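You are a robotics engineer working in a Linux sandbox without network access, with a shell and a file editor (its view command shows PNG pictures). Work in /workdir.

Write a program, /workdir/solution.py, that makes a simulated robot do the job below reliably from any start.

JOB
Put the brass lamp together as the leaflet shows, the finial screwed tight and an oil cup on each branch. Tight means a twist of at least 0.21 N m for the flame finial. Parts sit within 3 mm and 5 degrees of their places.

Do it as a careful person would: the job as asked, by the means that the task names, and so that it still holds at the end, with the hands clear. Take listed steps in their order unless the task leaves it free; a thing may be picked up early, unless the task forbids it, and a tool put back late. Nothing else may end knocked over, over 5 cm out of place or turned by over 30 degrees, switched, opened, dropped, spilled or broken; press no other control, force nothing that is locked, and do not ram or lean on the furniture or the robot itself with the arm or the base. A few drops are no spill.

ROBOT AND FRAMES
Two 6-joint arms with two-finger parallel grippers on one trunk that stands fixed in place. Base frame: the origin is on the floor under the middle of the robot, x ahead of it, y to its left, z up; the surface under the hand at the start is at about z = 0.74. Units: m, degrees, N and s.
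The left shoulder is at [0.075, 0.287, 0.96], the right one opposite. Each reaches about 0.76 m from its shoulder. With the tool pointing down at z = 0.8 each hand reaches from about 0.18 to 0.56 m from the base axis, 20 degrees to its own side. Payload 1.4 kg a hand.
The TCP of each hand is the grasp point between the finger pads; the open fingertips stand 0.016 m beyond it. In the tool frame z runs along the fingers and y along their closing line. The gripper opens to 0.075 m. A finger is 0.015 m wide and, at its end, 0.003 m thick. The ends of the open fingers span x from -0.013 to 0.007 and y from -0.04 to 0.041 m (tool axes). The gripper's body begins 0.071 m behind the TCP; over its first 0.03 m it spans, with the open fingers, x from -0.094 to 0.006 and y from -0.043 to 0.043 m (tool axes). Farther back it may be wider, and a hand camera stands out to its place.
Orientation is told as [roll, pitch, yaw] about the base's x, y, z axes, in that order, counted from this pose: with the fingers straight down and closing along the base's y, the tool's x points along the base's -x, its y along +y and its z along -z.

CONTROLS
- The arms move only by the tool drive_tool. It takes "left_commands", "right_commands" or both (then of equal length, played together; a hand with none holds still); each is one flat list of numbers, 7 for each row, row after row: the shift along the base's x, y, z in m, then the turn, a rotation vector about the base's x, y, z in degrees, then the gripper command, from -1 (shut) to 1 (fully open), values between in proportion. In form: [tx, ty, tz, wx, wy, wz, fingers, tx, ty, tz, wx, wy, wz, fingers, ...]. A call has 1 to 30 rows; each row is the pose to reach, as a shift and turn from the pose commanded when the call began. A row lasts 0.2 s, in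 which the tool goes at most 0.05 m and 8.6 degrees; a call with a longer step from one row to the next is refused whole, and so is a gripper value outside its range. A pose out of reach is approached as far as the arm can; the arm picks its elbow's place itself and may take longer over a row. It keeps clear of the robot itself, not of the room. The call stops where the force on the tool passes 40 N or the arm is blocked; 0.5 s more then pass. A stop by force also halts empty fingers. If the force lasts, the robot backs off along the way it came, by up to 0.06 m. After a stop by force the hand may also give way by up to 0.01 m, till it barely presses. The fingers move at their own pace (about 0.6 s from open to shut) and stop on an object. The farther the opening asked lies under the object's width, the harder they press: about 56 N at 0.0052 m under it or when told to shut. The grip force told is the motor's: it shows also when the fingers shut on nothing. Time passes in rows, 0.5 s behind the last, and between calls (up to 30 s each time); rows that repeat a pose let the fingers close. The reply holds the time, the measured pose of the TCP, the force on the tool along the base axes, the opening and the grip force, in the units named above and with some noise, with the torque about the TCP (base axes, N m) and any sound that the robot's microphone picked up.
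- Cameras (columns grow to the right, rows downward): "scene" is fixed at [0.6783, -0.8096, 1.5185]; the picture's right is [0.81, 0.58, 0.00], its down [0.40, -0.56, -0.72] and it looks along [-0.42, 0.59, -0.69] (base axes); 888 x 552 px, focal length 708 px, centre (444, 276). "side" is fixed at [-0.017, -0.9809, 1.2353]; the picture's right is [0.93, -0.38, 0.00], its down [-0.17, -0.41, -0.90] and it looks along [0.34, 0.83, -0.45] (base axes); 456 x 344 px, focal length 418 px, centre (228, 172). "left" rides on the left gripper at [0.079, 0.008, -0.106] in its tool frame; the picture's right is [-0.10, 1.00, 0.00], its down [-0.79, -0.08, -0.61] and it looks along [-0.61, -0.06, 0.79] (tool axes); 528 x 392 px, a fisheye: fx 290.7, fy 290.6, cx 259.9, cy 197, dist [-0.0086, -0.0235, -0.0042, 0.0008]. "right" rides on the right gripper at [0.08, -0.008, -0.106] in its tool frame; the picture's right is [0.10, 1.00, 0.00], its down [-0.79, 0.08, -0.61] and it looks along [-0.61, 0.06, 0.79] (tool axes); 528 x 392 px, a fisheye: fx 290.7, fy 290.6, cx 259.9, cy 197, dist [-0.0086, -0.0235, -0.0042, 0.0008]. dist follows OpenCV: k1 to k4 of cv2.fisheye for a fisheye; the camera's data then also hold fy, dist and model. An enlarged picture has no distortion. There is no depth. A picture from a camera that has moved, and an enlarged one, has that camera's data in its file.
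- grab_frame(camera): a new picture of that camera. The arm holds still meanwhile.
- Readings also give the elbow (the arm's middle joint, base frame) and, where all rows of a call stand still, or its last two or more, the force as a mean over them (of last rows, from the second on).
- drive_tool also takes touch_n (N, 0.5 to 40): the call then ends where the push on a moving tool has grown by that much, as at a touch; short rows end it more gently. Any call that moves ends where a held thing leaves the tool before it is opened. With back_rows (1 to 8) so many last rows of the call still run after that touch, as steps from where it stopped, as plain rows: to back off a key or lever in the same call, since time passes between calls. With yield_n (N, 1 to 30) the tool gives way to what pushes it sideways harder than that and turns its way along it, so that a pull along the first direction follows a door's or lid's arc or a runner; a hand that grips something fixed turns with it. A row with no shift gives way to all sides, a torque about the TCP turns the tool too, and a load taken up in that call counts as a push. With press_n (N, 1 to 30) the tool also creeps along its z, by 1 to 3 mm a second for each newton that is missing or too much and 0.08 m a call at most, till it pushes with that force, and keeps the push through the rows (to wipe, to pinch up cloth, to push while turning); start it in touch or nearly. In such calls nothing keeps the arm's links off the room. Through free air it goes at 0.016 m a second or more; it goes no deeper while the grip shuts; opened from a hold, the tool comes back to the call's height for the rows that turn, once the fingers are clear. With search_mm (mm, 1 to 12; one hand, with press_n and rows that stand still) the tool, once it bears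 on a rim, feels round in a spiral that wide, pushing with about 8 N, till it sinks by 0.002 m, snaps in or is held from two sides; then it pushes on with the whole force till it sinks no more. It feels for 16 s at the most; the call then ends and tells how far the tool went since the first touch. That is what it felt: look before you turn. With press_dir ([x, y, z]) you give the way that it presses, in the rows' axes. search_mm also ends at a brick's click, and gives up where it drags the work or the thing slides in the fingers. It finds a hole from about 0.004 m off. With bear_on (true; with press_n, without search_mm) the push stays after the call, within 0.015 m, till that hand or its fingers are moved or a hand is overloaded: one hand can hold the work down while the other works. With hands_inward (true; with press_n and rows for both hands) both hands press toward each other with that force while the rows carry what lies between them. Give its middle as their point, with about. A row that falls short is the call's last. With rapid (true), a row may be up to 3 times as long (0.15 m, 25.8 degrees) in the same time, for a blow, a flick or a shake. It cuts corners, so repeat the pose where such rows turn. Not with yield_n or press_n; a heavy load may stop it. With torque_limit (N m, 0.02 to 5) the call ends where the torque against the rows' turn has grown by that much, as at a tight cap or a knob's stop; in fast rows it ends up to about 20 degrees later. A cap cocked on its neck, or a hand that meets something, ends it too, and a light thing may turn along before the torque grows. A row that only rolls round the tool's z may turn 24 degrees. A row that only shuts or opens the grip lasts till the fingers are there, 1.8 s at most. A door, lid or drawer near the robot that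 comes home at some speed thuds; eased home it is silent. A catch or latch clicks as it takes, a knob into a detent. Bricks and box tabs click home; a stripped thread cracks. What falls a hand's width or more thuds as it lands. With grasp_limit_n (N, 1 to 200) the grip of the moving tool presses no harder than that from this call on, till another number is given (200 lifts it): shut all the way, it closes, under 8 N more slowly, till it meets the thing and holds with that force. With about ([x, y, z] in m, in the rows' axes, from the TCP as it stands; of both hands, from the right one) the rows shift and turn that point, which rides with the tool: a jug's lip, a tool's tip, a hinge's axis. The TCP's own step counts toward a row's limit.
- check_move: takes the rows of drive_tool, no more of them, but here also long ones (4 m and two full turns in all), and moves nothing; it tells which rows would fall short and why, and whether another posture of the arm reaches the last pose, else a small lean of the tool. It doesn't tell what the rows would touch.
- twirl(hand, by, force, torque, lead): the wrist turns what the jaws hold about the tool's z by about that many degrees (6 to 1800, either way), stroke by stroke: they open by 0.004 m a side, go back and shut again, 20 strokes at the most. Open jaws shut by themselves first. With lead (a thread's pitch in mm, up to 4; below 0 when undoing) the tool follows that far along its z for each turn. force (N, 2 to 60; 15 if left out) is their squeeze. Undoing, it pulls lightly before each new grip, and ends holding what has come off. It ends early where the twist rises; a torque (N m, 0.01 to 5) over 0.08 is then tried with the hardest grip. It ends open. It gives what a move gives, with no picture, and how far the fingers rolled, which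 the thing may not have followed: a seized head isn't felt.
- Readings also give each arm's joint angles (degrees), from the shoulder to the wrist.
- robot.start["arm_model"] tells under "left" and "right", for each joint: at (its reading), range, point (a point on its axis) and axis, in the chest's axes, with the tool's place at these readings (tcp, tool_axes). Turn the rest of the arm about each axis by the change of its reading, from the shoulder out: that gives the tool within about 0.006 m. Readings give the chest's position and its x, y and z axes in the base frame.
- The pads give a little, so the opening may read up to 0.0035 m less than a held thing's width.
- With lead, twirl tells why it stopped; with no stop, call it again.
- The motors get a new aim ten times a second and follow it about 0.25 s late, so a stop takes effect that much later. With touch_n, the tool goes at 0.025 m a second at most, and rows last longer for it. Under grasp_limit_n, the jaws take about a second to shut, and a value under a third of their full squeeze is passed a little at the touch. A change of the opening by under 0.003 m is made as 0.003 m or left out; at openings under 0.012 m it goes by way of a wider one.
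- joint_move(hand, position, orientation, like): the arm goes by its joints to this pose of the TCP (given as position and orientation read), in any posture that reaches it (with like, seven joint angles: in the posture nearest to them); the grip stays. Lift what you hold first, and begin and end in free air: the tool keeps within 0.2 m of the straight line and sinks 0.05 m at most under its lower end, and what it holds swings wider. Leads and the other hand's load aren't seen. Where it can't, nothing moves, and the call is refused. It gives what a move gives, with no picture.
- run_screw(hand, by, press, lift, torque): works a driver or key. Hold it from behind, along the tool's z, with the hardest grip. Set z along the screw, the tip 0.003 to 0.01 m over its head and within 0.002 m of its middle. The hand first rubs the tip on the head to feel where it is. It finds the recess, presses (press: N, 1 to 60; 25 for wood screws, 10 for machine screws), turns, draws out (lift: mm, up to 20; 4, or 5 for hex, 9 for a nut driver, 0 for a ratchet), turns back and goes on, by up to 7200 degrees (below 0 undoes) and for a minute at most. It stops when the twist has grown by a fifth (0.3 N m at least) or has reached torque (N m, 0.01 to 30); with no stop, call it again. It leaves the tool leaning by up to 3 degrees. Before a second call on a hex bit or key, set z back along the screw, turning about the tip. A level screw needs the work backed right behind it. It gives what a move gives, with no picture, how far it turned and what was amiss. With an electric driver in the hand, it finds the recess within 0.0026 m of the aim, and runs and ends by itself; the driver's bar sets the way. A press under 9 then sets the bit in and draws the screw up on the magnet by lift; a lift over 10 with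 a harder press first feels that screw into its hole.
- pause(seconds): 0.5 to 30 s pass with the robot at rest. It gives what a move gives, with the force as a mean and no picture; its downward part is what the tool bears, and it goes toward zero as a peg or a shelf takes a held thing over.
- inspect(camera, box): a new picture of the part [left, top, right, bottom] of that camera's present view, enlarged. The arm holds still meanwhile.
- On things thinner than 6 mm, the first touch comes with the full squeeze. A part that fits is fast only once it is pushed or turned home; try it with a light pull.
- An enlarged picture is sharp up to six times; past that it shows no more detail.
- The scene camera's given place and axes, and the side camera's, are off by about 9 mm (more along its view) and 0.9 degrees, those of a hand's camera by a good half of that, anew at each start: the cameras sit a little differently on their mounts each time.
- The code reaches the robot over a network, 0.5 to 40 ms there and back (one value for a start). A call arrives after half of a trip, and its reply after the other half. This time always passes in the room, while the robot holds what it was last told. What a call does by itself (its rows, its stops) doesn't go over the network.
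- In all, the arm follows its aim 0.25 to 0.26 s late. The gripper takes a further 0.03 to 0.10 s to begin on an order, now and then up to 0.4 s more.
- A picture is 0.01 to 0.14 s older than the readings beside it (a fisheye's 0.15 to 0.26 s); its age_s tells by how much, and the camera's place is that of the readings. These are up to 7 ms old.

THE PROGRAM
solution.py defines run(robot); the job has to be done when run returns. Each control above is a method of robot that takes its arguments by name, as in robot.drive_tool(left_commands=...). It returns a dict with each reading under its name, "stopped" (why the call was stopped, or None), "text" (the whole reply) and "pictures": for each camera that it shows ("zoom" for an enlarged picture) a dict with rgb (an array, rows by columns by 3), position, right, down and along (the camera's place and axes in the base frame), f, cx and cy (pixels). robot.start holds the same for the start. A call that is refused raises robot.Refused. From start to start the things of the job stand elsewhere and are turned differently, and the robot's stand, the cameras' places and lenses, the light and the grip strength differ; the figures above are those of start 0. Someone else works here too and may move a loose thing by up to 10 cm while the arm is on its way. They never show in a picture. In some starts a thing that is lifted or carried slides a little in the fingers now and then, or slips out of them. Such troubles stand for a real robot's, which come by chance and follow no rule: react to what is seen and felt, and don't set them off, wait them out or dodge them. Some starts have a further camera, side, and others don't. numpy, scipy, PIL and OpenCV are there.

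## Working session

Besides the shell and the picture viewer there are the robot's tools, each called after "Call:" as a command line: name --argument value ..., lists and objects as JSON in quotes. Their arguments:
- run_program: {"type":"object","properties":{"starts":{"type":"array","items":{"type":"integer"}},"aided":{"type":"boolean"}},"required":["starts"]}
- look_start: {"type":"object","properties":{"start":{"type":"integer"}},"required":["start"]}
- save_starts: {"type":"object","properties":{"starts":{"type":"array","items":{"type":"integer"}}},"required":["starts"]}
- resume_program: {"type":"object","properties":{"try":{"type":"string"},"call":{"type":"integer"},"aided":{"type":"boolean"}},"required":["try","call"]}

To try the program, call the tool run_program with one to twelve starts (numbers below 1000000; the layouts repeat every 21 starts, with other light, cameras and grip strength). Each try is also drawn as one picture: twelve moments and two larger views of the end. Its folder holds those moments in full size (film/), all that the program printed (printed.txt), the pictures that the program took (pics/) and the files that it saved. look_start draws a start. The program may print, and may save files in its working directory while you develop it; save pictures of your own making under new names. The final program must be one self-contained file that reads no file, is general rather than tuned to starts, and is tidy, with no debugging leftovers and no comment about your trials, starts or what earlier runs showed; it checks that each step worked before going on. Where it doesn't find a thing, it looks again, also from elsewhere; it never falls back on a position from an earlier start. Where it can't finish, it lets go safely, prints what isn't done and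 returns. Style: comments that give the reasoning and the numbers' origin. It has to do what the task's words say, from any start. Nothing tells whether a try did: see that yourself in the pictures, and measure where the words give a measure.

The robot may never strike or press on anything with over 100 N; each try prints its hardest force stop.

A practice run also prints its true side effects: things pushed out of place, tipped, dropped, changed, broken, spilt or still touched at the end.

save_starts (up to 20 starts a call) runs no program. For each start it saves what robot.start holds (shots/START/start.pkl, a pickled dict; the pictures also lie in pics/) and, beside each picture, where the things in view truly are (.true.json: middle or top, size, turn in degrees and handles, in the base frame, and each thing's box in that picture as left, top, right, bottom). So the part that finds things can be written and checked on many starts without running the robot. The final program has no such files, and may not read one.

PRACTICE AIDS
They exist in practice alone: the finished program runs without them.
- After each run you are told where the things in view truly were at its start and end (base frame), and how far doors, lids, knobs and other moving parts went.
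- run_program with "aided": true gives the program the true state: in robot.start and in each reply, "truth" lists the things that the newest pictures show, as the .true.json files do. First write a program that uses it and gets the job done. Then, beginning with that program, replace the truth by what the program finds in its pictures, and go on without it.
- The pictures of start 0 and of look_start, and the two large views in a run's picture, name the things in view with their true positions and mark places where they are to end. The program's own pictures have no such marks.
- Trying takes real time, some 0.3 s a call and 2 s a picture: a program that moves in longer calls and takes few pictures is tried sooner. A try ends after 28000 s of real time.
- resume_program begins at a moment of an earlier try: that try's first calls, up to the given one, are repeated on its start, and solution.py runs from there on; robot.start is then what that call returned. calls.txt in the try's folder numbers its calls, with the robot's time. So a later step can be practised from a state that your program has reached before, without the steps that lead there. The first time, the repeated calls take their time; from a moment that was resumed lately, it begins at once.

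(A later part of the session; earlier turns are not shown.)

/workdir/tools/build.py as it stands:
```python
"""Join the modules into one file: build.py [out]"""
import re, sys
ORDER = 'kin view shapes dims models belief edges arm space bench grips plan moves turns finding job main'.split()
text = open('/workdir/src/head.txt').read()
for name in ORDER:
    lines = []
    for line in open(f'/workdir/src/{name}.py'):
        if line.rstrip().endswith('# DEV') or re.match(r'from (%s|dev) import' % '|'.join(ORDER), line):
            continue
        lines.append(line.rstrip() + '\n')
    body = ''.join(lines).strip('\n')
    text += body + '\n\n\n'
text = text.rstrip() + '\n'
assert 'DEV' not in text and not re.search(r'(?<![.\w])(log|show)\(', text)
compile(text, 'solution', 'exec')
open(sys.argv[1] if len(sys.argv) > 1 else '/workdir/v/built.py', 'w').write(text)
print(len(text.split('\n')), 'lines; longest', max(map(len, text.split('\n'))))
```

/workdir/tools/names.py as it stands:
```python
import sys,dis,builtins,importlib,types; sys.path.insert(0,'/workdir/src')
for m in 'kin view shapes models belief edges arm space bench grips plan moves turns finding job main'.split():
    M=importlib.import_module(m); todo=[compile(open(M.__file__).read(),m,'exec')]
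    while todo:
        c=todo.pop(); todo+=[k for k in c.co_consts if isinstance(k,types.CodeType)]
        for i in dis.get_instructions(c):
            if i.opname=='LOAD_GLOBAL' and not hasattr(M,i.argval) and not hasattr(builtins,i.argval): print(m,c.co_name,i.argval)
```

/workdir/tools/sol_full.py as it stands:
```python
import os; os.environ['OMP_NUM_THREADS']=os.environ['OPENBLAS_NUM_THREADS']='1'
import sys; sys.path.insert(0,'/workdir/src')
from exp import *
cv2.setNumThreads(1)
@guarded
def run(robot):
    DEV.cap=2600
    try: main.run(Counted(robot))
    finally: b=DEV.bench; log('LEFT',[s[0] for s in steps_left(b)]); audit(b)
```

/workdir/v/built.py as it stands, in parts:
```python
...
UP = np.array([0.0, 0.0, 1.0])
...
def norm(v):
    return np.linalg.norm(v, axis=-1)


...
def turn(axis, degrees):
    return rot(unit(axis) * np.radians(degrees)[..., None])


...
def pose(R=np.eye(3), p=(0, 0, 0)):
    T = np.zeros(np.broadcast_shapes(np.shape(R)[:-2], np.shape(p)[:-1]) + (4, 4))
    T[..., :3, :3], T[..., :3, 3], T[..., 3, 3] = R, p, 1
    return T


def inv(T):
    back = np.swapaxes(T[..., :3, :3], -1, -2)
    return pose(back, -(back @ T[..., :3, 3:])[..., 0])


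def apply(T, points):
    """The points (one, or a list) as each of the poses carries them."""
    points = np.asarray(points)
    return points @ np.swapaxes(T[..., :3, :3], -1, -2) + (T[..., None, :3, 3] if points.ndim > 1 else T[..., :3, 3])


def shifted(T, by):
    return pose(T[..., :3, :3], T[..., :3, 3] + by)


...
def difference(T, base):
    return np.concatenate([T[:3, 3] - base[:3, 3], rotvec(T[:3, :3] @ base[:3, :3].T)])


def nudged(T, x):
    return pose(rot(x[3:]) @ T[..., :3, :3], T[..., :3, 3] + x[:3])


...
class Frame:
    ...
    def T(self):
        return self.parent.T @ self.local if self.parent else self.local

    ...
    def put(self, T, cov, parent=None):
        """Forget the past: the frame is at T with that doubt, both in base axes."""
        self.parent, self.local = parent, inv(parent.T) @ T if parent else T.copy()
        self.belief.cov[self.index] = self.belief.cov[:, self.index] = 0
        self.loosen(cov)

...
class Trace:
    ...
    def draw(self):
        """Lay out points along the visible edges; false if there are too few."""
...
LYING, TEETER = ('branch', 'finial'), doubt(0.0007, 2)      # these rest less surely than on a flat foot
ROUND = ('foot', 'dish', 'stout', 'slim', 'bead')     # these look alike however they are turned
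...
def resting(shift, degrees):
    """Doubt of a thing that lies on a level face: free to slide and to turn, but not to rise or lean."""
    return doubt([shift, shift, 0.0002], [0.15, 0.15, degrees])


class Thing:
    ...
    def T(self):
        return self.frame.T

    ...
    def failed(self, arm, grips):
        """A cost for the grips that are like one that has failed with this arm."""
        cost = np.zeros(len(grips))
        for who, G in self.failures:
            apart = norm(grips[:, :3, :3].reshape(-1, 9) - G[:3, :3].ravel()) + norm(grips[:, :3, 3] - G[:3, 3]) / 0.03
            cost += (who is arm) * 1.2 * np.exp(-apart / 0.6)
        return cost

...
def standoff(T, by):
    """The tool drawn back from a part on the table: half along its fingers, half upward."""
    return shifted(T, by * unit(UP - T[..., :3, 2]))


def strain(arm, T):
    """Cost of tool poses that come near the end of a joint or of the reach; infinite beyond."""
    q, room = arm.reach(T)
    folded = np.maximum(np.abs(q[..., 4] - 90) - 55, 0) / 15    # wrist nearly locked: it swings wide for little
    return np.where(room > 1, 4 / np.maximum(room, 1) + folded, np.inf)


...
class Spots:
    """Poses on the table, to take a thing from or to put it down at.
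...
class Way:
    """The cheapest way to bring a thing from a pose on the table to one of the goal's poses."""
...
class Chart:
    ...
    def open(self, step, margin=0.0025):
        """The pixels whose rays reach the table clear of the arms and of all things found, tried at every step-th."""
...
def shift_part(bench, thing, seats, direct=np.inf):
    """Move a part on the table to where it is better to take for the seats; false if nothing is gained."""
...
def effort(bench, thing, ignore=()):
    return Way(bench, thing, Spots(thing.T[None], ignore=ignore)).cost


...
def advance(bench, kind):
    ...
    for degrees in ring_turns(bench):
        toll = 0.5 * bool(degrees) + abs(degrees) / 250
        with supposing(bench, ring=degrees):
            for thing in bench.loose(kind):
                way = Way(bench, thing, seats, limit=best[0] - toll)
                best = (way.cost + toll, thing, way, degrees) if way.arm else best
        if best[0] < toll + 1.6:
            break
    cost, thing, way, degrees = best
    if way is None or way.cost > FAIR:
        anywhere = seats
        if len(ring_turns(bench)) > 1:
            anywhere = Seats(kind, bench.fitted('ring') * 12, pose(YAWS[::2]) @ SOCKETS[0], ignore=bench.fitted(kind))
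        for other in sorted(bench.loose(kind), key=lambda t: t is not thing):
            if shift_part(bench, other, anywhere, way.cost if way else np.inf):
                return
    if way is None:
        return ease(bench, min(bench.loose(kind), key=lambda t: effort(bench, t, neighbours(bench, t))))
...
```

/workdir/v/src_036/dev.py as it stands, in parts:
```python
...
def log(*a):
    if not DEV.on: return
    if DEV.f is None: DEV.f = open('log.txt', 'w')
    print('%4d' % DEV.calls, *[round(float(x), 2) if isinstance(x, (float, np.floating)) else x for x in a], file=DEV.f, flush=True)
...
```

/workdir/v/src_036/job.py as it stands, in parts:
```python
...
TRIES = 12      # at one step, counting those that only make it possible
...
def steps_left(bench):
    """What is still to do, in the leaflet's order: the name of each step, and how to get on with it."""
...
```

```bash
cd /workdir; grep -n -B3 -A3 "trial.T = nudged" src/edges.py; grep -n -B3 -A2 "^WEIGHT" src/arm.py; grep -n -B3 -A2 "self.sag = self.sag + 0.45" src/arm.py; grep -n -B4 -A3 "18.6 \* x" src/grips.py; grep -n -B5 -A3 "strain(arm, standoff(T\[near\], 0.04))" src/plan.py; grep -n -B3 -A3 "thing.frame.put(shifted(spot" src/moves.py; grep -n -B3 -A4 "bound = (start / 0.005" src/moves.py; grep -n -B3 -A4 "ends = \[(Way" src/moves.py; grep -n -B3 -A3 "door = np.argmax" src/turns.py; grep -n -B3 -A3 "poses = poses @ pose(turn(UP, draw" src/finding.py; grep -n -B3 -A3 "image = cv2.resize((2" src/finding.py; grep -n -B3 -A3 "if not any(shift_part" src/job.py
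```

```text
185-        for _ in range(8):
186-            if 0.4 < best.worth < 0.85:
187-                trial, ray = copy.copy(best), best.T[:3, 3] - self.camera[:3, 3]
188:                trial.T = nudged(best.T, draw.normal(0, [0.001] * 3 + [0.015, 0.015, 0.04]) + np.r_[ray, 0, 0, 0] * draw.normal(0, 0.015))
189-                trial.refine((0.0015, 0.001))
190-                best = trial if trial.worth > best.worth else best
191-        return best
4-# --- The arms ------------------------------------------------------------------------------------------------
5-
6-# N, going by how far each part bends the arm
7:WEIGHT = {'dish': 1.8, 'stout': 1.45, 'ring': 3.0, 'slim': 1.2, 'branch': 1.0, 'bowl': 1.9, 'bead': 0.65, 'finial': 0.8, 'cup': 0.7}
8-
9-
245-        if free:
246-            miss = difference(self.read, forward(self.side, q[-1])[0])
247-            DEV.bend(self, np.r_[miss, self.sag] * 1000, way[-1], len(q))  # DEV
248:            self.sag = self.sag + 0.45 * np.r_[np.clip(miss[:3], -0.006, 0.006), np.clip(miss[3:] @ self.read[:3, :3], -0.02, 0.02)]
249-
250-    def follow(self, poses, pace=0.015, free=True):
18-PINCHES = {
19-    'dish': girdle(15.5, 24), 'bowl': girdle(21.5, 24), 'ring': girdle(9.5, 58), 'bead': girdle(7, 30),
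20-    'stout': girdle(20, 38.7), 'slim': girdle(25, 26.4),
21-    'cup': [((1.7 * x, 1.7 * y, 27), (x, y, 0), 46.6, 0) for x, y, _ in circle(1, 0, 5)]
22:    + [((-18.6 * x, -18.6 * y, 23.5), tuple(unit([x, y, k])), 4 + 5 * k, 1.5 + k) for x, y, _ in circle(1, 0, 5) for k in (0.5, 1)]
23-    + [((0, 0, 1), (-y, x, 0), 24.4, 1.5) for x, y, _ in circle(1, 0, 5)],
24-    'finial': girdle(5.7, 26) + [((0, 0, 33), (0, 1, 0), 6, 0.3), ((0, 0, 32), (1, 0, 0), 31, 1.0)]
25-    + [slant(0, 5.7, degrees, 27.6, 1 + abs(degrees) / 30) for degrees in (-30, -15, 15, 30)],
31-    def bound(self, arm, T, pad):
32-        cost = strain(arm, T)
33-        near = np.isfinite(cost)
34-        centres, radii = hand_balls(T[near], 0.04)
35-        low = (centres[..., 2] - radii - 0.004 * (SHUT_BALLS[:, 2] < -0.03)).min(-1) - TABLE
36:        cost[near] += strain(arm, standoff(T[near], 0.04)) / 2 + np.where(low > 0.0008 - self.drop, np.maximum(-500 * low, 0), np.inf)
37-        return cost + self.extra
38-
39-    def surcharge(self, space, T, pad, width):
179-            log('   down', height * 1000, difference(thing.T, raised) * 1000, arm.force)  # DEV
180-            if thing.T[2, 3] - raised[2, 3] > height + 0.0045:
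181-                break
182:    thing.frame.put(shifted(spot, (thing.T - spot)[:3, 3] * [1, 1, 0]), resting(0.003, 0 if thing.kind in ROUND else 4) + TEETER * (thing.kind in LYING))
183-    thing.fitting = None
184-    let_go(bench, arm)
185-    thing.lost = not glance(bench, arm.side, thing)
220-        start = rise(wide, T)
221-        hook = np.min([np.max([rise(narrow, shifted(T, side * np.cross(UP, out) - s * out)) for s in (0.008, 0.015, 0.022)], 0)
222-                       for side in (-0.003, 0.003)], 0) - start
223:        bound = (start / 0.005 + 4 * np.exp(-hook / 0.004) + np.abs((apply(T, [0, 0, 0.016]) - thing.centre) @ np.cross(UP, out)) / 0.025
224-                 + sum(strain(arm, shifted(T, by)) for by in (0, 0.035 * UP, -length * out)) / 3 + thing.failed(arm, inv(thing.T) @ T))
225-
226-        def surcharge(batch):
227-            way = 0.04 * UP, 0 * UP, -length / 2 * out, -length * out, 0.04 * UP - length * out
244-        room = others.query(skin + shifts[:, None, :2])[0].min(1)
245-        far = np.min([norm((thing.centre + shifts - shoulder)[:, :2]) for shoulder in SHOULDER.values()], 0)
246-        free = np.flatnonzero((np.minimum.accumulate(room) > min(0.012, room[0] - 0.002)) & (far < far[0] - 0.015))
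247:        ends = [(Way(bench, thing, Spots(there[None]), there, 6, 200).cost / 3 + 8 * lengths[k] + 10 * max(far[k] - 0.6, 0), lengths[k])
248-                for k in free[::-5] for there in [shifted(thing.T, shifts[k])]]
249-        lanes += [(*min(ends), out)] if ends else []
250-    for worth, length, out in sorted(lanes, key=lambda lane: lane[0]):
251-        if worth + 0.8 < best[0]:
136-        arm.grip(self.OPEN)
137-        poses = self.hand(self.stations)
138-        ways = [Space(bench, arm).way_out(T, self.OPEN) for T in poses]
139:        door = np.argmax([min(room, 0.005) + 0.1 * norm(difference(end, poses[k])[:3]) + 0.0001 * k for k, (end, room) in enumerate(ways)])
140-        at = self.door = self.stations[door]
141-        outer = ways[door][0]
142-        travel(bench, arm, outer)
91-                                             for part in np.array_split(poses, 10)])
92-                    for chart in charts for points, colour, weight in stencils(thing.kind))
93-        poses = np.repeat(poses[np.argsort(-score)[:250]], 30, 0)
94:        poses = poses @ pose(turn(UP, draw.normal(0, 400 * scatter, len(poses))), draw.normal(0, scatter, (len(poses), 3)) * [1, 1, 0])
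95-    log('fixture', thing.kind, score.max(), poses[0][:3, 3] * 100, heading(poses[0][:3, 0]))  # DEV
96-    if score.max() > 1:     # about what one clear view gives
97-        thing.frame.put(poses[0], resting(0.005, 2))
131-    """Tell which lost part makes the brass round a point of an enlarged picture, by its outline, and place it."""
132-    view, found = chart.view, []
133-    scale = norm(at - view.camera.T[:3, 3]) / view.f / 0.0012        # shrunk to 1.2 mm a pixel
134:    image = cv2.resize((2 * chart.brass - 1).astype(np.float32) * chart.open(6), None, fx=scale, fy=scale, interpolation=cv2.INTER_AREA)
135-    pad, middle = 70, pixels(view, at)
136-    image, band = np.pad(image, pad), np.ones((2 * int(BAND / 0.0012) + 1,) * 2, np.uint8)
137-    for kind in {thing.kind for thing in bench.lost()}:
102-    stroke = () if crowded else best_rake(bench, thing)
103-    if stroke:
104-        return rake(bench, thing, *stroke)
105:    if not any(shift_part(bench, other, None) for other in sorted(others, key=lambda t: round(min(effort(bench, thing, [t]), 9)))):
106-        raise Trouble(f'the {thing.kind} is out of reach')
107-
108-
```

```bash
cd /workdir; tools/ed <<'E'
sub('edges.py',("""                trial.T = nudged(best.T, draw.normal(0, [0.001] * 3 + [0.015, 0.015, 0.04]) + np.r_[ray, 0, 0, 0] * draw.normal(0, 0.015))
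""","""                jolt = draw.normal(0, [0.001] * 3 + [0.015, 0.015, 0.04])
                trial.T = nudged(best.T, jolt + np.r_[ray, 0, 0, 0] * draw.normal(0, 0.015))
"""))
sub('arm.py',("""'branch': 1.0, 'bowl': 1.9, 'bead'""","""'branch': 1.0,
          'bowl': 1.9, 'bead'"""),
("""            self.sag = self.sag + 0.45 * np.r_[np.clip(miss[:3], -0.006, 0.006), np.clip(miss[3:] @ self.read[:3, :3], -0.02, 0.02)]
""","""            step = np.r_[np.clip(miss[:3], -0.006, 0.006), np.clip(miss[3:] @ self.read[:3, :3], -0.02, 0.02)]
            self.sag = self.sag + 0.45 * step
"""))
sub('grips.py',("""4 + 5 * k, 1.5 + k) for x, y, _ in circle(1, 0, 5) for k in (0.5, 1)]
""","""4 + 5 * k, 1.5 + k)
       for x, y, _ in circle(1, 0, 5) for k in (0.5, 1)]
"""))
sub('plan.py',("""        cost[near] += strain(arm, standoff(T[near], 0.04)) / 2 + np.where(low > 0.0008 - self.drop, np.maximum(-500 * low, 0), np.inf)
""","""        grazing = np.where(low > 0.0008 - self.drop, np.maximum(-500 * low, 0), np.inf)
        cost[near] += strain(arm, standoff(T[near], 0.04)) / 2 + grazing
"""))
sub('moves.py',("""    thing.frame.put(shifted(spot, (thing.T - spot)[:3, 3] * [1, 1, 0]), resting(0.003, 0 if thing.kind in ROUND else 4) + TEETER * (thing.kind in LYING))
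""","""    doubt = resting(0.003, 0 if thing.kind in ROUND else 4) + TEETER * (thing.kind in LYING)
    thing.frame.put(shifted(spot, (thing.T - spot)[:3, 3] * [1, 1, 0]), doubt)
"""),
("""        bound = (start / 0.005 + 4 * np.exp(-hook / 0.004) + np.abs((apply(T, [0, 0, 0.016]) - thing.centre) @ np.cross(UP, out)) / 0.025
                 + sum(strain(arm, shifted(T, by)) for by in (0, 0.035 * UP, -length * out)) / 3 + thing.failed(arm, inv(thing.T) @ T))
""","""        askew = np.abs((apply(T, [0, 0, 0.016]) - thing.centre) @ np.cross(UP, out))
        bound = (start / 0.005 + 4 * np.exp(-hook / 0.004) + askew / 0.025 + thing.failed(arm, inv(thing.T) @ T)
                 + sum(strain(arm, shifted(T, by)) for by in (0, 0.035 * UP, -length * out)) / 3)
"""),
("""        ends = [(Way(bench, thing, Spots(there[None]), there, 6, 200).cost / 3 + 8 * lengths[k] + 10 * max(far[k] - 0.6, 0), lengths[k])
""","""        toll = 8 * lengths + 10 * np.maximum(far - 0.6, 0)
        ends = [(Way(bench, thing, Spots(there[None]), there, 6, 200).cost / 3 + toll[k], lengths[k])
"""))
sub('turns.py',("""        door = np.argmax([min(room, 0.005) + 0.1 * norm(difference(end, poses[k])[:3]) + 0.0001 * k for k, (end, room) in enumerate(ways)])
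""","""        door = np.argmax([min(room, 0.005) + 0.1 * norm(difference(end, poses[k])[:3]) + 0.0001 * k
                          for k, (end, room) in enumerate(ways)])
"""))
sub('finding.py',("""        poses = poses @ pose(turn(UP, draw.normal(0, 400 * scatter, len(poses))), draw.normal(0, scatter, (len(poses), 3)) * [1, 1, 0])
""","""        yaws = draw.normal(0, 400 * scatter, len(poses))
        poses = poses @ pose(turn(UP, yaws), draw.normal(0, scatter, (len(poses), 3)) * [1, 1, 0])
"""),
("""    image = cv2.resize((2 * chart.brass - 1).astype(np.float32) * chart.open(6), None, fx=scale, fy=scale, interpolation=cv2.INTER_AREA)
""","""    signed = (2 * chart.brass - 1).astype(np.float32) * chart.open(6)
    image = cv2.resize(signed, None, fx=scale, fy=scale, interpolation=cv2.INTER_AREA)
"""))
sub('job.py',("""    if not any(shift_part(bench, other, None) for other in sorted(others, key=lambda t: round(min(effort(bench, thing, [t]), 9)))):
""","""    worst_first = sorted(others, key=lambda t: round(min(effort(bench, thing, [t]), 9)))
    if not any(shift_part(bench, other, None) for other in worst_first):
"""),
("""    cost, thing, way, degrees = best
    log('PLAN', kind, cost, way and""","""    thing, way, degrees = best[1:]
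    log('PLAN', kind, best[0], way and"""))
E
sed -n 232,256p src/moves.py; sed -n 92,107p src/job.py; python3 tools/build.py; python3 tools/names.py; python3 tools/unused.py v/built.py
```

```text
        cost, place = cheapest(bound, surcharge, 5, 400)
        if place:
            log('      stroke', arm.side, cost, start[place] * 1000, hook[place] * 1000, out)  # DEV
            yield cost, arm, T[place]


def best_rake(bench, thing):
    """A stroke down a free lane, toward a place at which the part would be better to take; or None."""
    skin, others = thing.skin()[::10, :2], np.vstack([other.skin() for other in bench.things if other is not thing])
    others = cKDTree(others[others[:, 2] < TABLE + 0.03, :2])
    lengths, lanes, best = np.arange(0, 0.165, 0.01), [], (np.inf,)
    for out in circle(1, 0, 24):
        shifts = -np.outer(lengths, out)
        room = others.query(skin + shifts[:, None, :2])[0].min(1)
        far = np.min([norm((thing.centre + shifts - shoulder)[:, :2]) for shoulder in SHOULDER.values()], 0)
        free = np.flatnonzero((np.minimum.accumulate(room) > min(0.012, room[0] - 0.002)) & (far < far[0] - 0.015))
        toll = 8 * lengths + 10 * np.maximum(far - 0.6, 0)
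        ends = [(Way(bench, thing, Spots(there[None]), there, 6, 200).cost / 3 + toll[k], lengths[k])
                for k in free[::-5] for there in [shifted(thing.T, shifts[k])]]
        lanes += [(*min(ends), out)] if ends else []
    for worth, length, out in sorted(lanes, key=lambda lane: lane[0]):
        if worth + 0.8 < best[0]:
            for cost, arm, T in rake_strokes(bench, thing, out, min(length, 0.06) + 0.02):
                best = min(best, (worth + cost, arm, T, out, min(length, 0.06) + 0.02), key=lambda stroke: stroke[0])


def effort(bench, thing, ignore=()):
    return Way(bench, thing, Spots(thing.T[None], ignore=ignore)).cost


def ease(bench, thing):
    """Make a part easier to take: clear a neighbour away if that is what it needs, else rake it nearer."""
    others = neighbours(bench, thing)
    crowded = effort(bench, thing, others) < min(effort(bench, thing) - 0.5, FAIR + 1)
    stroke = () if crowded else best_rake(bench, thing)
    if stroke:
        return rake(bench, thing, *stroke)
    worst_first = sorted(others, key=lambda t: round(min(effort(bench, thing, [t]), 9)))
    if not any(shift_part(bench, other, None) for other in worst_first):
        raise Trouble(f'the {thing.kind} is out of reach')
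2944 lines; longest 130
never read: ['_', '__init__', 'paper']
bound {'pad'}
surcharge {'pad'}
dups []
long []
```

```bash
cd /workdir; cat src/head.txt; cat src/main.py; sed -n 1,100p src/job.py; sed -n 160,260p src/job.py
```

```text
"""Put the brass lamp together with two soft arms, going by cameras and touch.

The arms' readings are off by millimetres and degrees, while the parts fit with half a millimetre of play. So
each part has a drawn shape that is fitted to the edges in the pictures, and one filter keeps the poses of the
parts, the cameras and the hands. Before a part is lowered, it and its seat are measured in the same pictures.
After each step the cameras check the result; after a mishap the hands are freed, what is lost is looked for,
and the step is planned anew.
"""
from job import *


def run(robot):
    bench = Bench(robot)
    DEV.bench = bench  # DEV
    try:
        get_ready(bench)
        assemble(bench)
    except Trouble as trouble:
        print(f'Cannot go on: {trouble}.')
    left = [name for name, _ in steps_left(bench)]
    if left:
        recover(bench)
    print('Not done: ' + ', '.join(left) + '.' if left else 'The lamp is together and its finial is tight.')
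from turns import *
from finding import *


# --- The job -------------------------------------------------------------------------------------------------

YAWS = turn(UP, np.arange(0, 360, 15.0))
SOCKETS = pose(turn(UP, np.arange(0, 360, 90.0))) @ pose(p=[0.0185, 0, 0.018])
PIN = [0.06, 0, 0.0217]     # where a cup sits on its branch
TRIES = 12      # at one step, counting those that only make it possible


def seats_for(bench, kind):
    """The free places on the lamp for a part of this kind."""
    taken = bench.fitted(kind)
    if kind == 'branch':
        places = [T for T in SOCKETS if all(norm(T[:2, 3] - other.frame.local[:2, 3]) > 0.01 for other in taken)]
        return Seats(kind, bench.fitted('ring') * len(places), places)
    if kind == 'cup':
        free = [branch for branch in bench.fitted('branch') if all(cup.frame.parent is not branch.frame for cup in taken)]
        return Seats(kind, [branch for branch in free for _ in YAWS], np.tile(pose(YAWS, PIN), (len(free), 1, 1)))
    return Seats(kind, bench.fitted('foot') * len(YAWS), pose(YAWS, [0, 0, LEVELS[kind]]))


def lamp_to_be(bench, kind):
    """Points of the lamp as it will stand when a part of this kind is due, its branches turned any way."""
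    clouds = [np.zeros((0, 3))]
    for earlier in dict.fromkeys(ORDER[:ORDER.index(kind) + (kind in PEGS)]):
        places = pose(p=[0, 0, LEVELS.get(earlier, LEVELS['ring'])])
        if earlier in PEGS:
            places = places @ pose(YAWS) @ SOCKETS[0] @ pose(p=np.multiply(PIN, earlier == 'cup'))
        clouds.append(apply(bench.fitted('foot')[0].T @ places, SHAPE[earlier].skin()[::8]).reshape(-1, 3))
    return np.vstack(clouds)


@contextmanager
def supposing(bench, points=np.zeros((0, 3)), ring=0.0):
    """Plan as if these points were in the way, too, and the ring were turned by so many degrees."""
    frame = bench.fitted('ring')[0].frame if ring else bench.fitted('foot')[0].frame
    before = bench.clutter, frame.local
    bench.clutter, frame.local = np.vstack([bench.clutter, points]), frame.local @ pose(turn(UP, ring))
    try:
        yield
    finally:
        bench.clutter, frame.local = before


def free_spots(bench, thing, count=10):
    """So many free places on the table near the arms, each with the thing turned and laid in all ways."""
    foot = bench.fitted('foot')[0].T[:3, 3]
    others = np.vstack([bench.clutter] + [t.skin() for t in bench.things if t is not thing])
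    room = cKDTree(others[:, :2]).query(PLACES[:, :2])[0] - thing.shape.radius
    margin = -(PLACES[:, :2] @ bench.ground[:, :2].T + bench.ground[:, 2]).max(1) - thing.shape.radius / 2
    far = norm((PLACES[:, None] - np.array(list(SHOULDER.values())))[..., :2])
    cost = (np.exp(-room / 0.02) * 3 + 50 * (room < 0.012) + np.exp(-margin / 0.01) + np.exp((0.15 - norm(PLACES - foot)) / 0.02)
            + np.exp((far.min(1) - 0.52) / 0.04) + np.exp((0.27 - far.min(1)) / 0.03))
    chosen = []
    for k in range(count):
        handy = (far.max(1) - 0.58, far[:, 0] - 0.5, far[:, 1] - 0.5)[k % 3]     # for both arms, or for one
        chosen.append(PLACES[np.argmin(cost + np.minimum(np.exp(handy / 0.03), 4))])
        cost = cost + 9 * (norm(PLACES - chosen[-1]) < 0.06)
    rests = RESTS[thing.kind][:PUT_WAYS.get(thing.kind, 1)]
    if thing.upset:
        rests = [(up, ON_EDGE[thing.kind]) for up in circle(1, 0, 5)]
    return np.vstack([laid(thing.kind, rest, YAWS[::2], place) for place in chosen for rest in rests])


def shift_part(bench, thing, seats, direct=np.inf):
    """Move a part on the table to where it is better to take for the seats; false if nothing is gained."""
    spots = free_spots(bench, thing, 4 if seats and direct < np.inf else 10)
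    onward, upset = np.zeros(len(spots)), thing.upset
    if seats and not upset:
        alike = 12 if thing.kind in ROUND else 1
        onward = np.repeat([Way(bench, thing, seats, T, FAIR + 2, 120).cost for T in spots[::alike]], alike)
    way = Way(bench, thing, Spots(spots, 2 * onward, drop=0.002))
    log('RELAY', thing.kind, direct, onward.min(), way.cost, way.arm and (way.arm.side, onward[way.seat]))  # DEV
    if not way.arm or onward[way.seat] > direct - 0.8:
        return False
    take(bench, way.arm, thing, way.grip)
    put_down(bench, way.arm, spots, 2 * onward)
    thing.failures.pop()
    thing.lost |= upset     # from its edge it may roll or tip
    return True


def neighbours(bench, thing):
    """The loose parts that may be in the hand's way at this one, the nearest first."""
    def apart(other):
        return norm(other.centre - thing.centre) - other.shape.radius

    return sorted((t for t in bench.things if t.kind in ORDER and not t.fitted and t is not thing and apart(t) < 0.13), key=apart)


def effort(bench, thing, ignore=()):
    return Way(bench, thing, Spots(thing.T[None], ignore=ignore)).cost


def ease(bench, thing):
    """Make a part easier to take: clear a neighbour away if that is what it needs, else rake it nearer."""
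    others = neighbours(bench, thing)
    except Trouble:     # it sits in the fingers otherwise than planned
        return put_down(bench, way.arm, free_spots(bench, thing))
    fitting.run()


def aim_branches(bench):
    """Turn the ring so that all four pins are in reach, as it will not turn once the finial is tight."""
    grips, costs = Grips.of('cup'), []
    plain = np.flatnonzero((grips.cost < 0.3) & (grips.T[:, 2, 2] < -0.65) & (grips.T[:, 2, 0] < 0.3))
    turns = range(-45, 45, 10)
    for degrees in (0, *turns):
        with supposing(bench, lamp_top(bench), degrees):
            spaces, worst = [Space(bench, arm, other=False) for arm in bench.arms], 0
            for branch in bench.fitted('branch'):
                seats, cost = Seats('cup', [branch] * 6, pose(YAWS[:6], PIN)), 9
                T, pads = seats.poses @ grips.T[plain, None], grips.pad[plain]
                for space in spaces:
                    cost = cheapest(seats.bound(space.arm, T, pads[:, None]),
                                    lambda i, j: seats.surcharge(space, T[i, j], pads[i], 0.047), cost)[0]
                worst = max(worst, cost)
        costs.append(worst + 0.4 * bool(degrees))
        if costs[0] < 0.8:
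            break
    log('AIM', np.array(costs))  # DEV
    bench.aimed = True
    turn_ring(bench, (0, *turns)[np.argmin(costs)])


def lamp_top(bench):
    foot = bench.fitted('foot')[0].T
    return np.vstack([apply(foot @ pose(p=[0, 0, LEVELS[kind]]), SHAPE[kind].skin()) for kind in ('bowl', 'bead', 'finial')])


def recover(bench):
    """After a mishap: put down what is held, note what has slipped, and get the hands into the open."""
    for arm in sorted(bench.arms, key=lambda arm: arm.held is None):
        for attempt in range(3):
            with suppress(Trouble):
                arm.relax()
                if arm.holds() and lift_off(bench, arm):
                    put_down(bench, arm, free_spots(bench, arm.held))
                stuck = arm.holds()
                if arm.held:
                    abandon(arm)
                if stuck or attempt or Space(bench, arm).clearance(arm.q, arm.width) < 0.01:
                    let_go(bench, arm, 0.004)
                park(bench, arm)
                break


def follow_lamp(bench):
    """After a mishap, make sure of where the lamp stands: it is loose, and may have been pushed or turned."""
    foot, = bench.fitted('foot')
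    marks = [foot, *bench.fitted('bowl'), *bench.fitted('dish')]
    for arm in bench.arms:
        arm.mistrust(0.003)
    foot.frame.loosen(resting(0.004, 0))
    for camera in ('scene', *SIDES):
        if camera in SIDES:
            face(bench, bench.arms[SIDES.index(camera)], foot.centre, whole(foot))
        found = [glance(bench, camera, thing) for thing in marks]
        if False in found and True not in found:
            foot.frame.loosen(resting(0.03, 0))
            log('LAMP MOVED')  # DEV
            found = [glance(bench, camera, thing) for thing in marks]
        if True in found:
            break
    for ring in bench.fitted('ring'):
        ring.frame.loosen(resting(0, 5))
        compare(bench, whole(ring, *bench.fitted('branch')), [camera])


def check_lamp(bench):
    """Look the finished lamp over, with the hands clear. A cup that has come off is put on again."""
    for arm in bench.arms:
        park(bench, arm)
    for cup in bench.fitted('cup'):
        for thing in (cup, cup.fitting.holder):
            thing.frame.loosen(doubt(0.0007, 1.5))
        cup.lost = not witnessed(bench, cup, cup.fitting.holder)
        if cup.lost or not cup.fitting.seated():
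            cup.fitted = False
            cup.frame.put(cup.T, doubt(0.002, 2))
            raise Trouble('a cup is not on its seat')
    for arm in bench.arms:
        park(bench, arm)
    bench.checked = True


def steps_left(bench):
    """What is still to do, in the leaflet's order: the name of each step, and how to get on with it."""
    steps = []
    for n, kind in enumerate(ORDER):
        if kind == 'bowl' and not bench.aimed:
            steps.append(('turning the branches into reach', aim_branches))
        if len(bench.fitted(kind)) <= ORDER[:n].count(kind):
            steps.append((f'fitting a {kind}', partial(advance, kind=kind)))
        if kind == 'finial' and not bench.tight:
            steps.append(('tightening the finial', lambda bench: Spanner(bench).run()))
    return steps + [('looking the lamp over', check_lamp)] * (not bench.checked)
```

```bash
cd /workdir; sed -n 260,330p src/job.py; grep -n "print(" v/built.py; python3 - <<'E'
import re
t=open('/workdir/v/built.py').read()
print(len(re.findall(r'\n\n\n\n',t)))
E
python3 tools/build.py solution.py; head -30 solution.py; cp -r src v/src_037
```

```text
def assemble(bench):
    """Work through the steps, putting things right after each mishap, as long as there is headway."""
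    for thing in bench.things:
        if bench.fitted('dish'): break  # DEV
        if thing.kind in ORDER:
            fetch(bench, thing)
    tries = Counter()
    while steps_left(bench):
        left = len(steps_left(bench))
        tries[left] += 1
        if tries[left] > TRIES:
            return
        try:
            DEV.save(bench)  # DEV
            if tries[left] > 1:
                follow_lamp(bench)
            review(bench, Chart(bench, bench.snap('scene')))
            find_all(bench)
            steps_left(bench)[0][1](bench)
        except Trouble as trouble:
            log('TROUBLE', trouble)  # DEV
            tries[left] += TRIES // 3 * isinstance(trouble, Missing)
            recover(bench)
2939:        print(f'Cannot go on: {trouble}.')
2943:    print('Not done: ' + ', '.join(left) + '.' if left else 'The lamp is together and its finial is tight.')
0
2944 lines; longest 130
"""Put the brass lamp together with two soft arms, going by cameras and touch.

The arms' readings are off by millimetres and degrees, while the parts fit with half a millimetre of play. So
each part has a drawn shape that is fitted to the edges in the pictures, and one filter keeps the poses of the
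parts, the cameras and the hands. Before a part is lowered, it and its seat are measured in the same pictures.
After each step the cameras check the result; after a mishap the hands are freed, what is lost is looked for,
and the step is planned anew.
"""
import copy
from collections import Counter
from contextlib import contextmanager, suppress
from functools import partial

import cv2
import numpy as np
from scipy.linalg import block_diag
from scipy.spatial import ConvexHull, cKDTree
from scipy.spatial.transform import Rotation

TABLE = 0.74                        # height of the table top, from the task
UP = np.array([0.0, 0.0, 1.0])
DOWN = np.diag([-1.0, 1.0, -1.0])   # the tool's axes at orientation [0, 0, 0]
SIDES = ('left', 'right')


class Trouble(Exception):
    """A step did not work out. The caller may try it another way."""


class Missing(Trouble):
```

```bash
cd /workdir; tools/ed <<'E'
sub('job.py',("""        left = len(steps_left(bench))
        tries[left] += 1
""","""        left, (name, _) = len(steps_left(bench)), steps_left(bench)[0]
        tries[left] += 1
"""),
("""            log('TROUBLE', trouble)  # DEV
            tries[left] += TRIES""","""            log('TROUBLE', trouble)  # DEV
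            print(f'Mishap in {name}: {trouble}.')
            tries[left] += TRIES"""))
E
python3 tools/build.py; python3 tools/names.py; python3 tools/build.py solution.py; rm -rf v/src_037; cp -r src v/src_037; cp solution.py v/built_037.py; grep -n "Trouble(" solution.py | cut -c1-150
```

```text
2945 lines; longest 130
2945 lines; longest 130
26:class Trouble(Exception):
1008:            raise Trouble(f'the {self.side} arm would fall short')
1017:            raise Trouble(f'the {self.side} arm was stopped: {reply["stopped"]}')
1034:        raise Trouble(f'the {self.side} arm is held up')
1054:            raise Trouble(f'a pose is out of the {self.side} arm\'s reach')
1089:            raise Trouble(f'the {self.side} hand is not free')
1194:        raise Trouble(f'no free way for the {arm.side} arm')
1214:        raise Trouble(f'a pose is out of the {arm.side} arm\'s reach')
1343:            raise Trouble(f'{control} was refused: {refusal}') from refusal
1674:        raise Trouble(f'the {arm.held.kind} cannot be placed as it is held')
1797:            raise Trouble(f'the {thing.kind} is not where it was')
1800:        raise Trouble(f'the fingers do not get round the {thing.kind}')
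1805:        raise Trouble(f'the fingers missed the {thing.kind}')
1809:        raise Trouble(f'the {thing.kind} is stuck on the lamp')
1813:        raise Trouble(f'the {thing.kind} is not in the fingers as it should be')
1979:                raise Trouble(f'the {self.kind} and its seat are not both to be seen')
2048:        raise Trouble(f'the {self.kind} does not go on')
2124:            raise Trouble(f'the {self.kind} is not on its seat')
2200:        raise Trouble('no branch can be reached to turn the ring')
2228:            raise Trouble('the ring is not to be seen after turning')
2259:            raise Trouble('there is no room to turn the finial')
2291:            raise Trouble('the finial is not on the rod')
2293:            raise Trouble('the hand does not see the finial')
2344:                raise Trouble('the fingers missed the finial')
2359:                    raise Trouble('the finial binds before it is down')
2362:                raise Trouble('the finial is not to be seen between the fingers')
2363:        raise Trouble('the finial does not get tight')
2762:        raise Trouble(f'the {thing.kind} is out of reach')
2892:            raise Trouble('a cup is not on its seat')
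```

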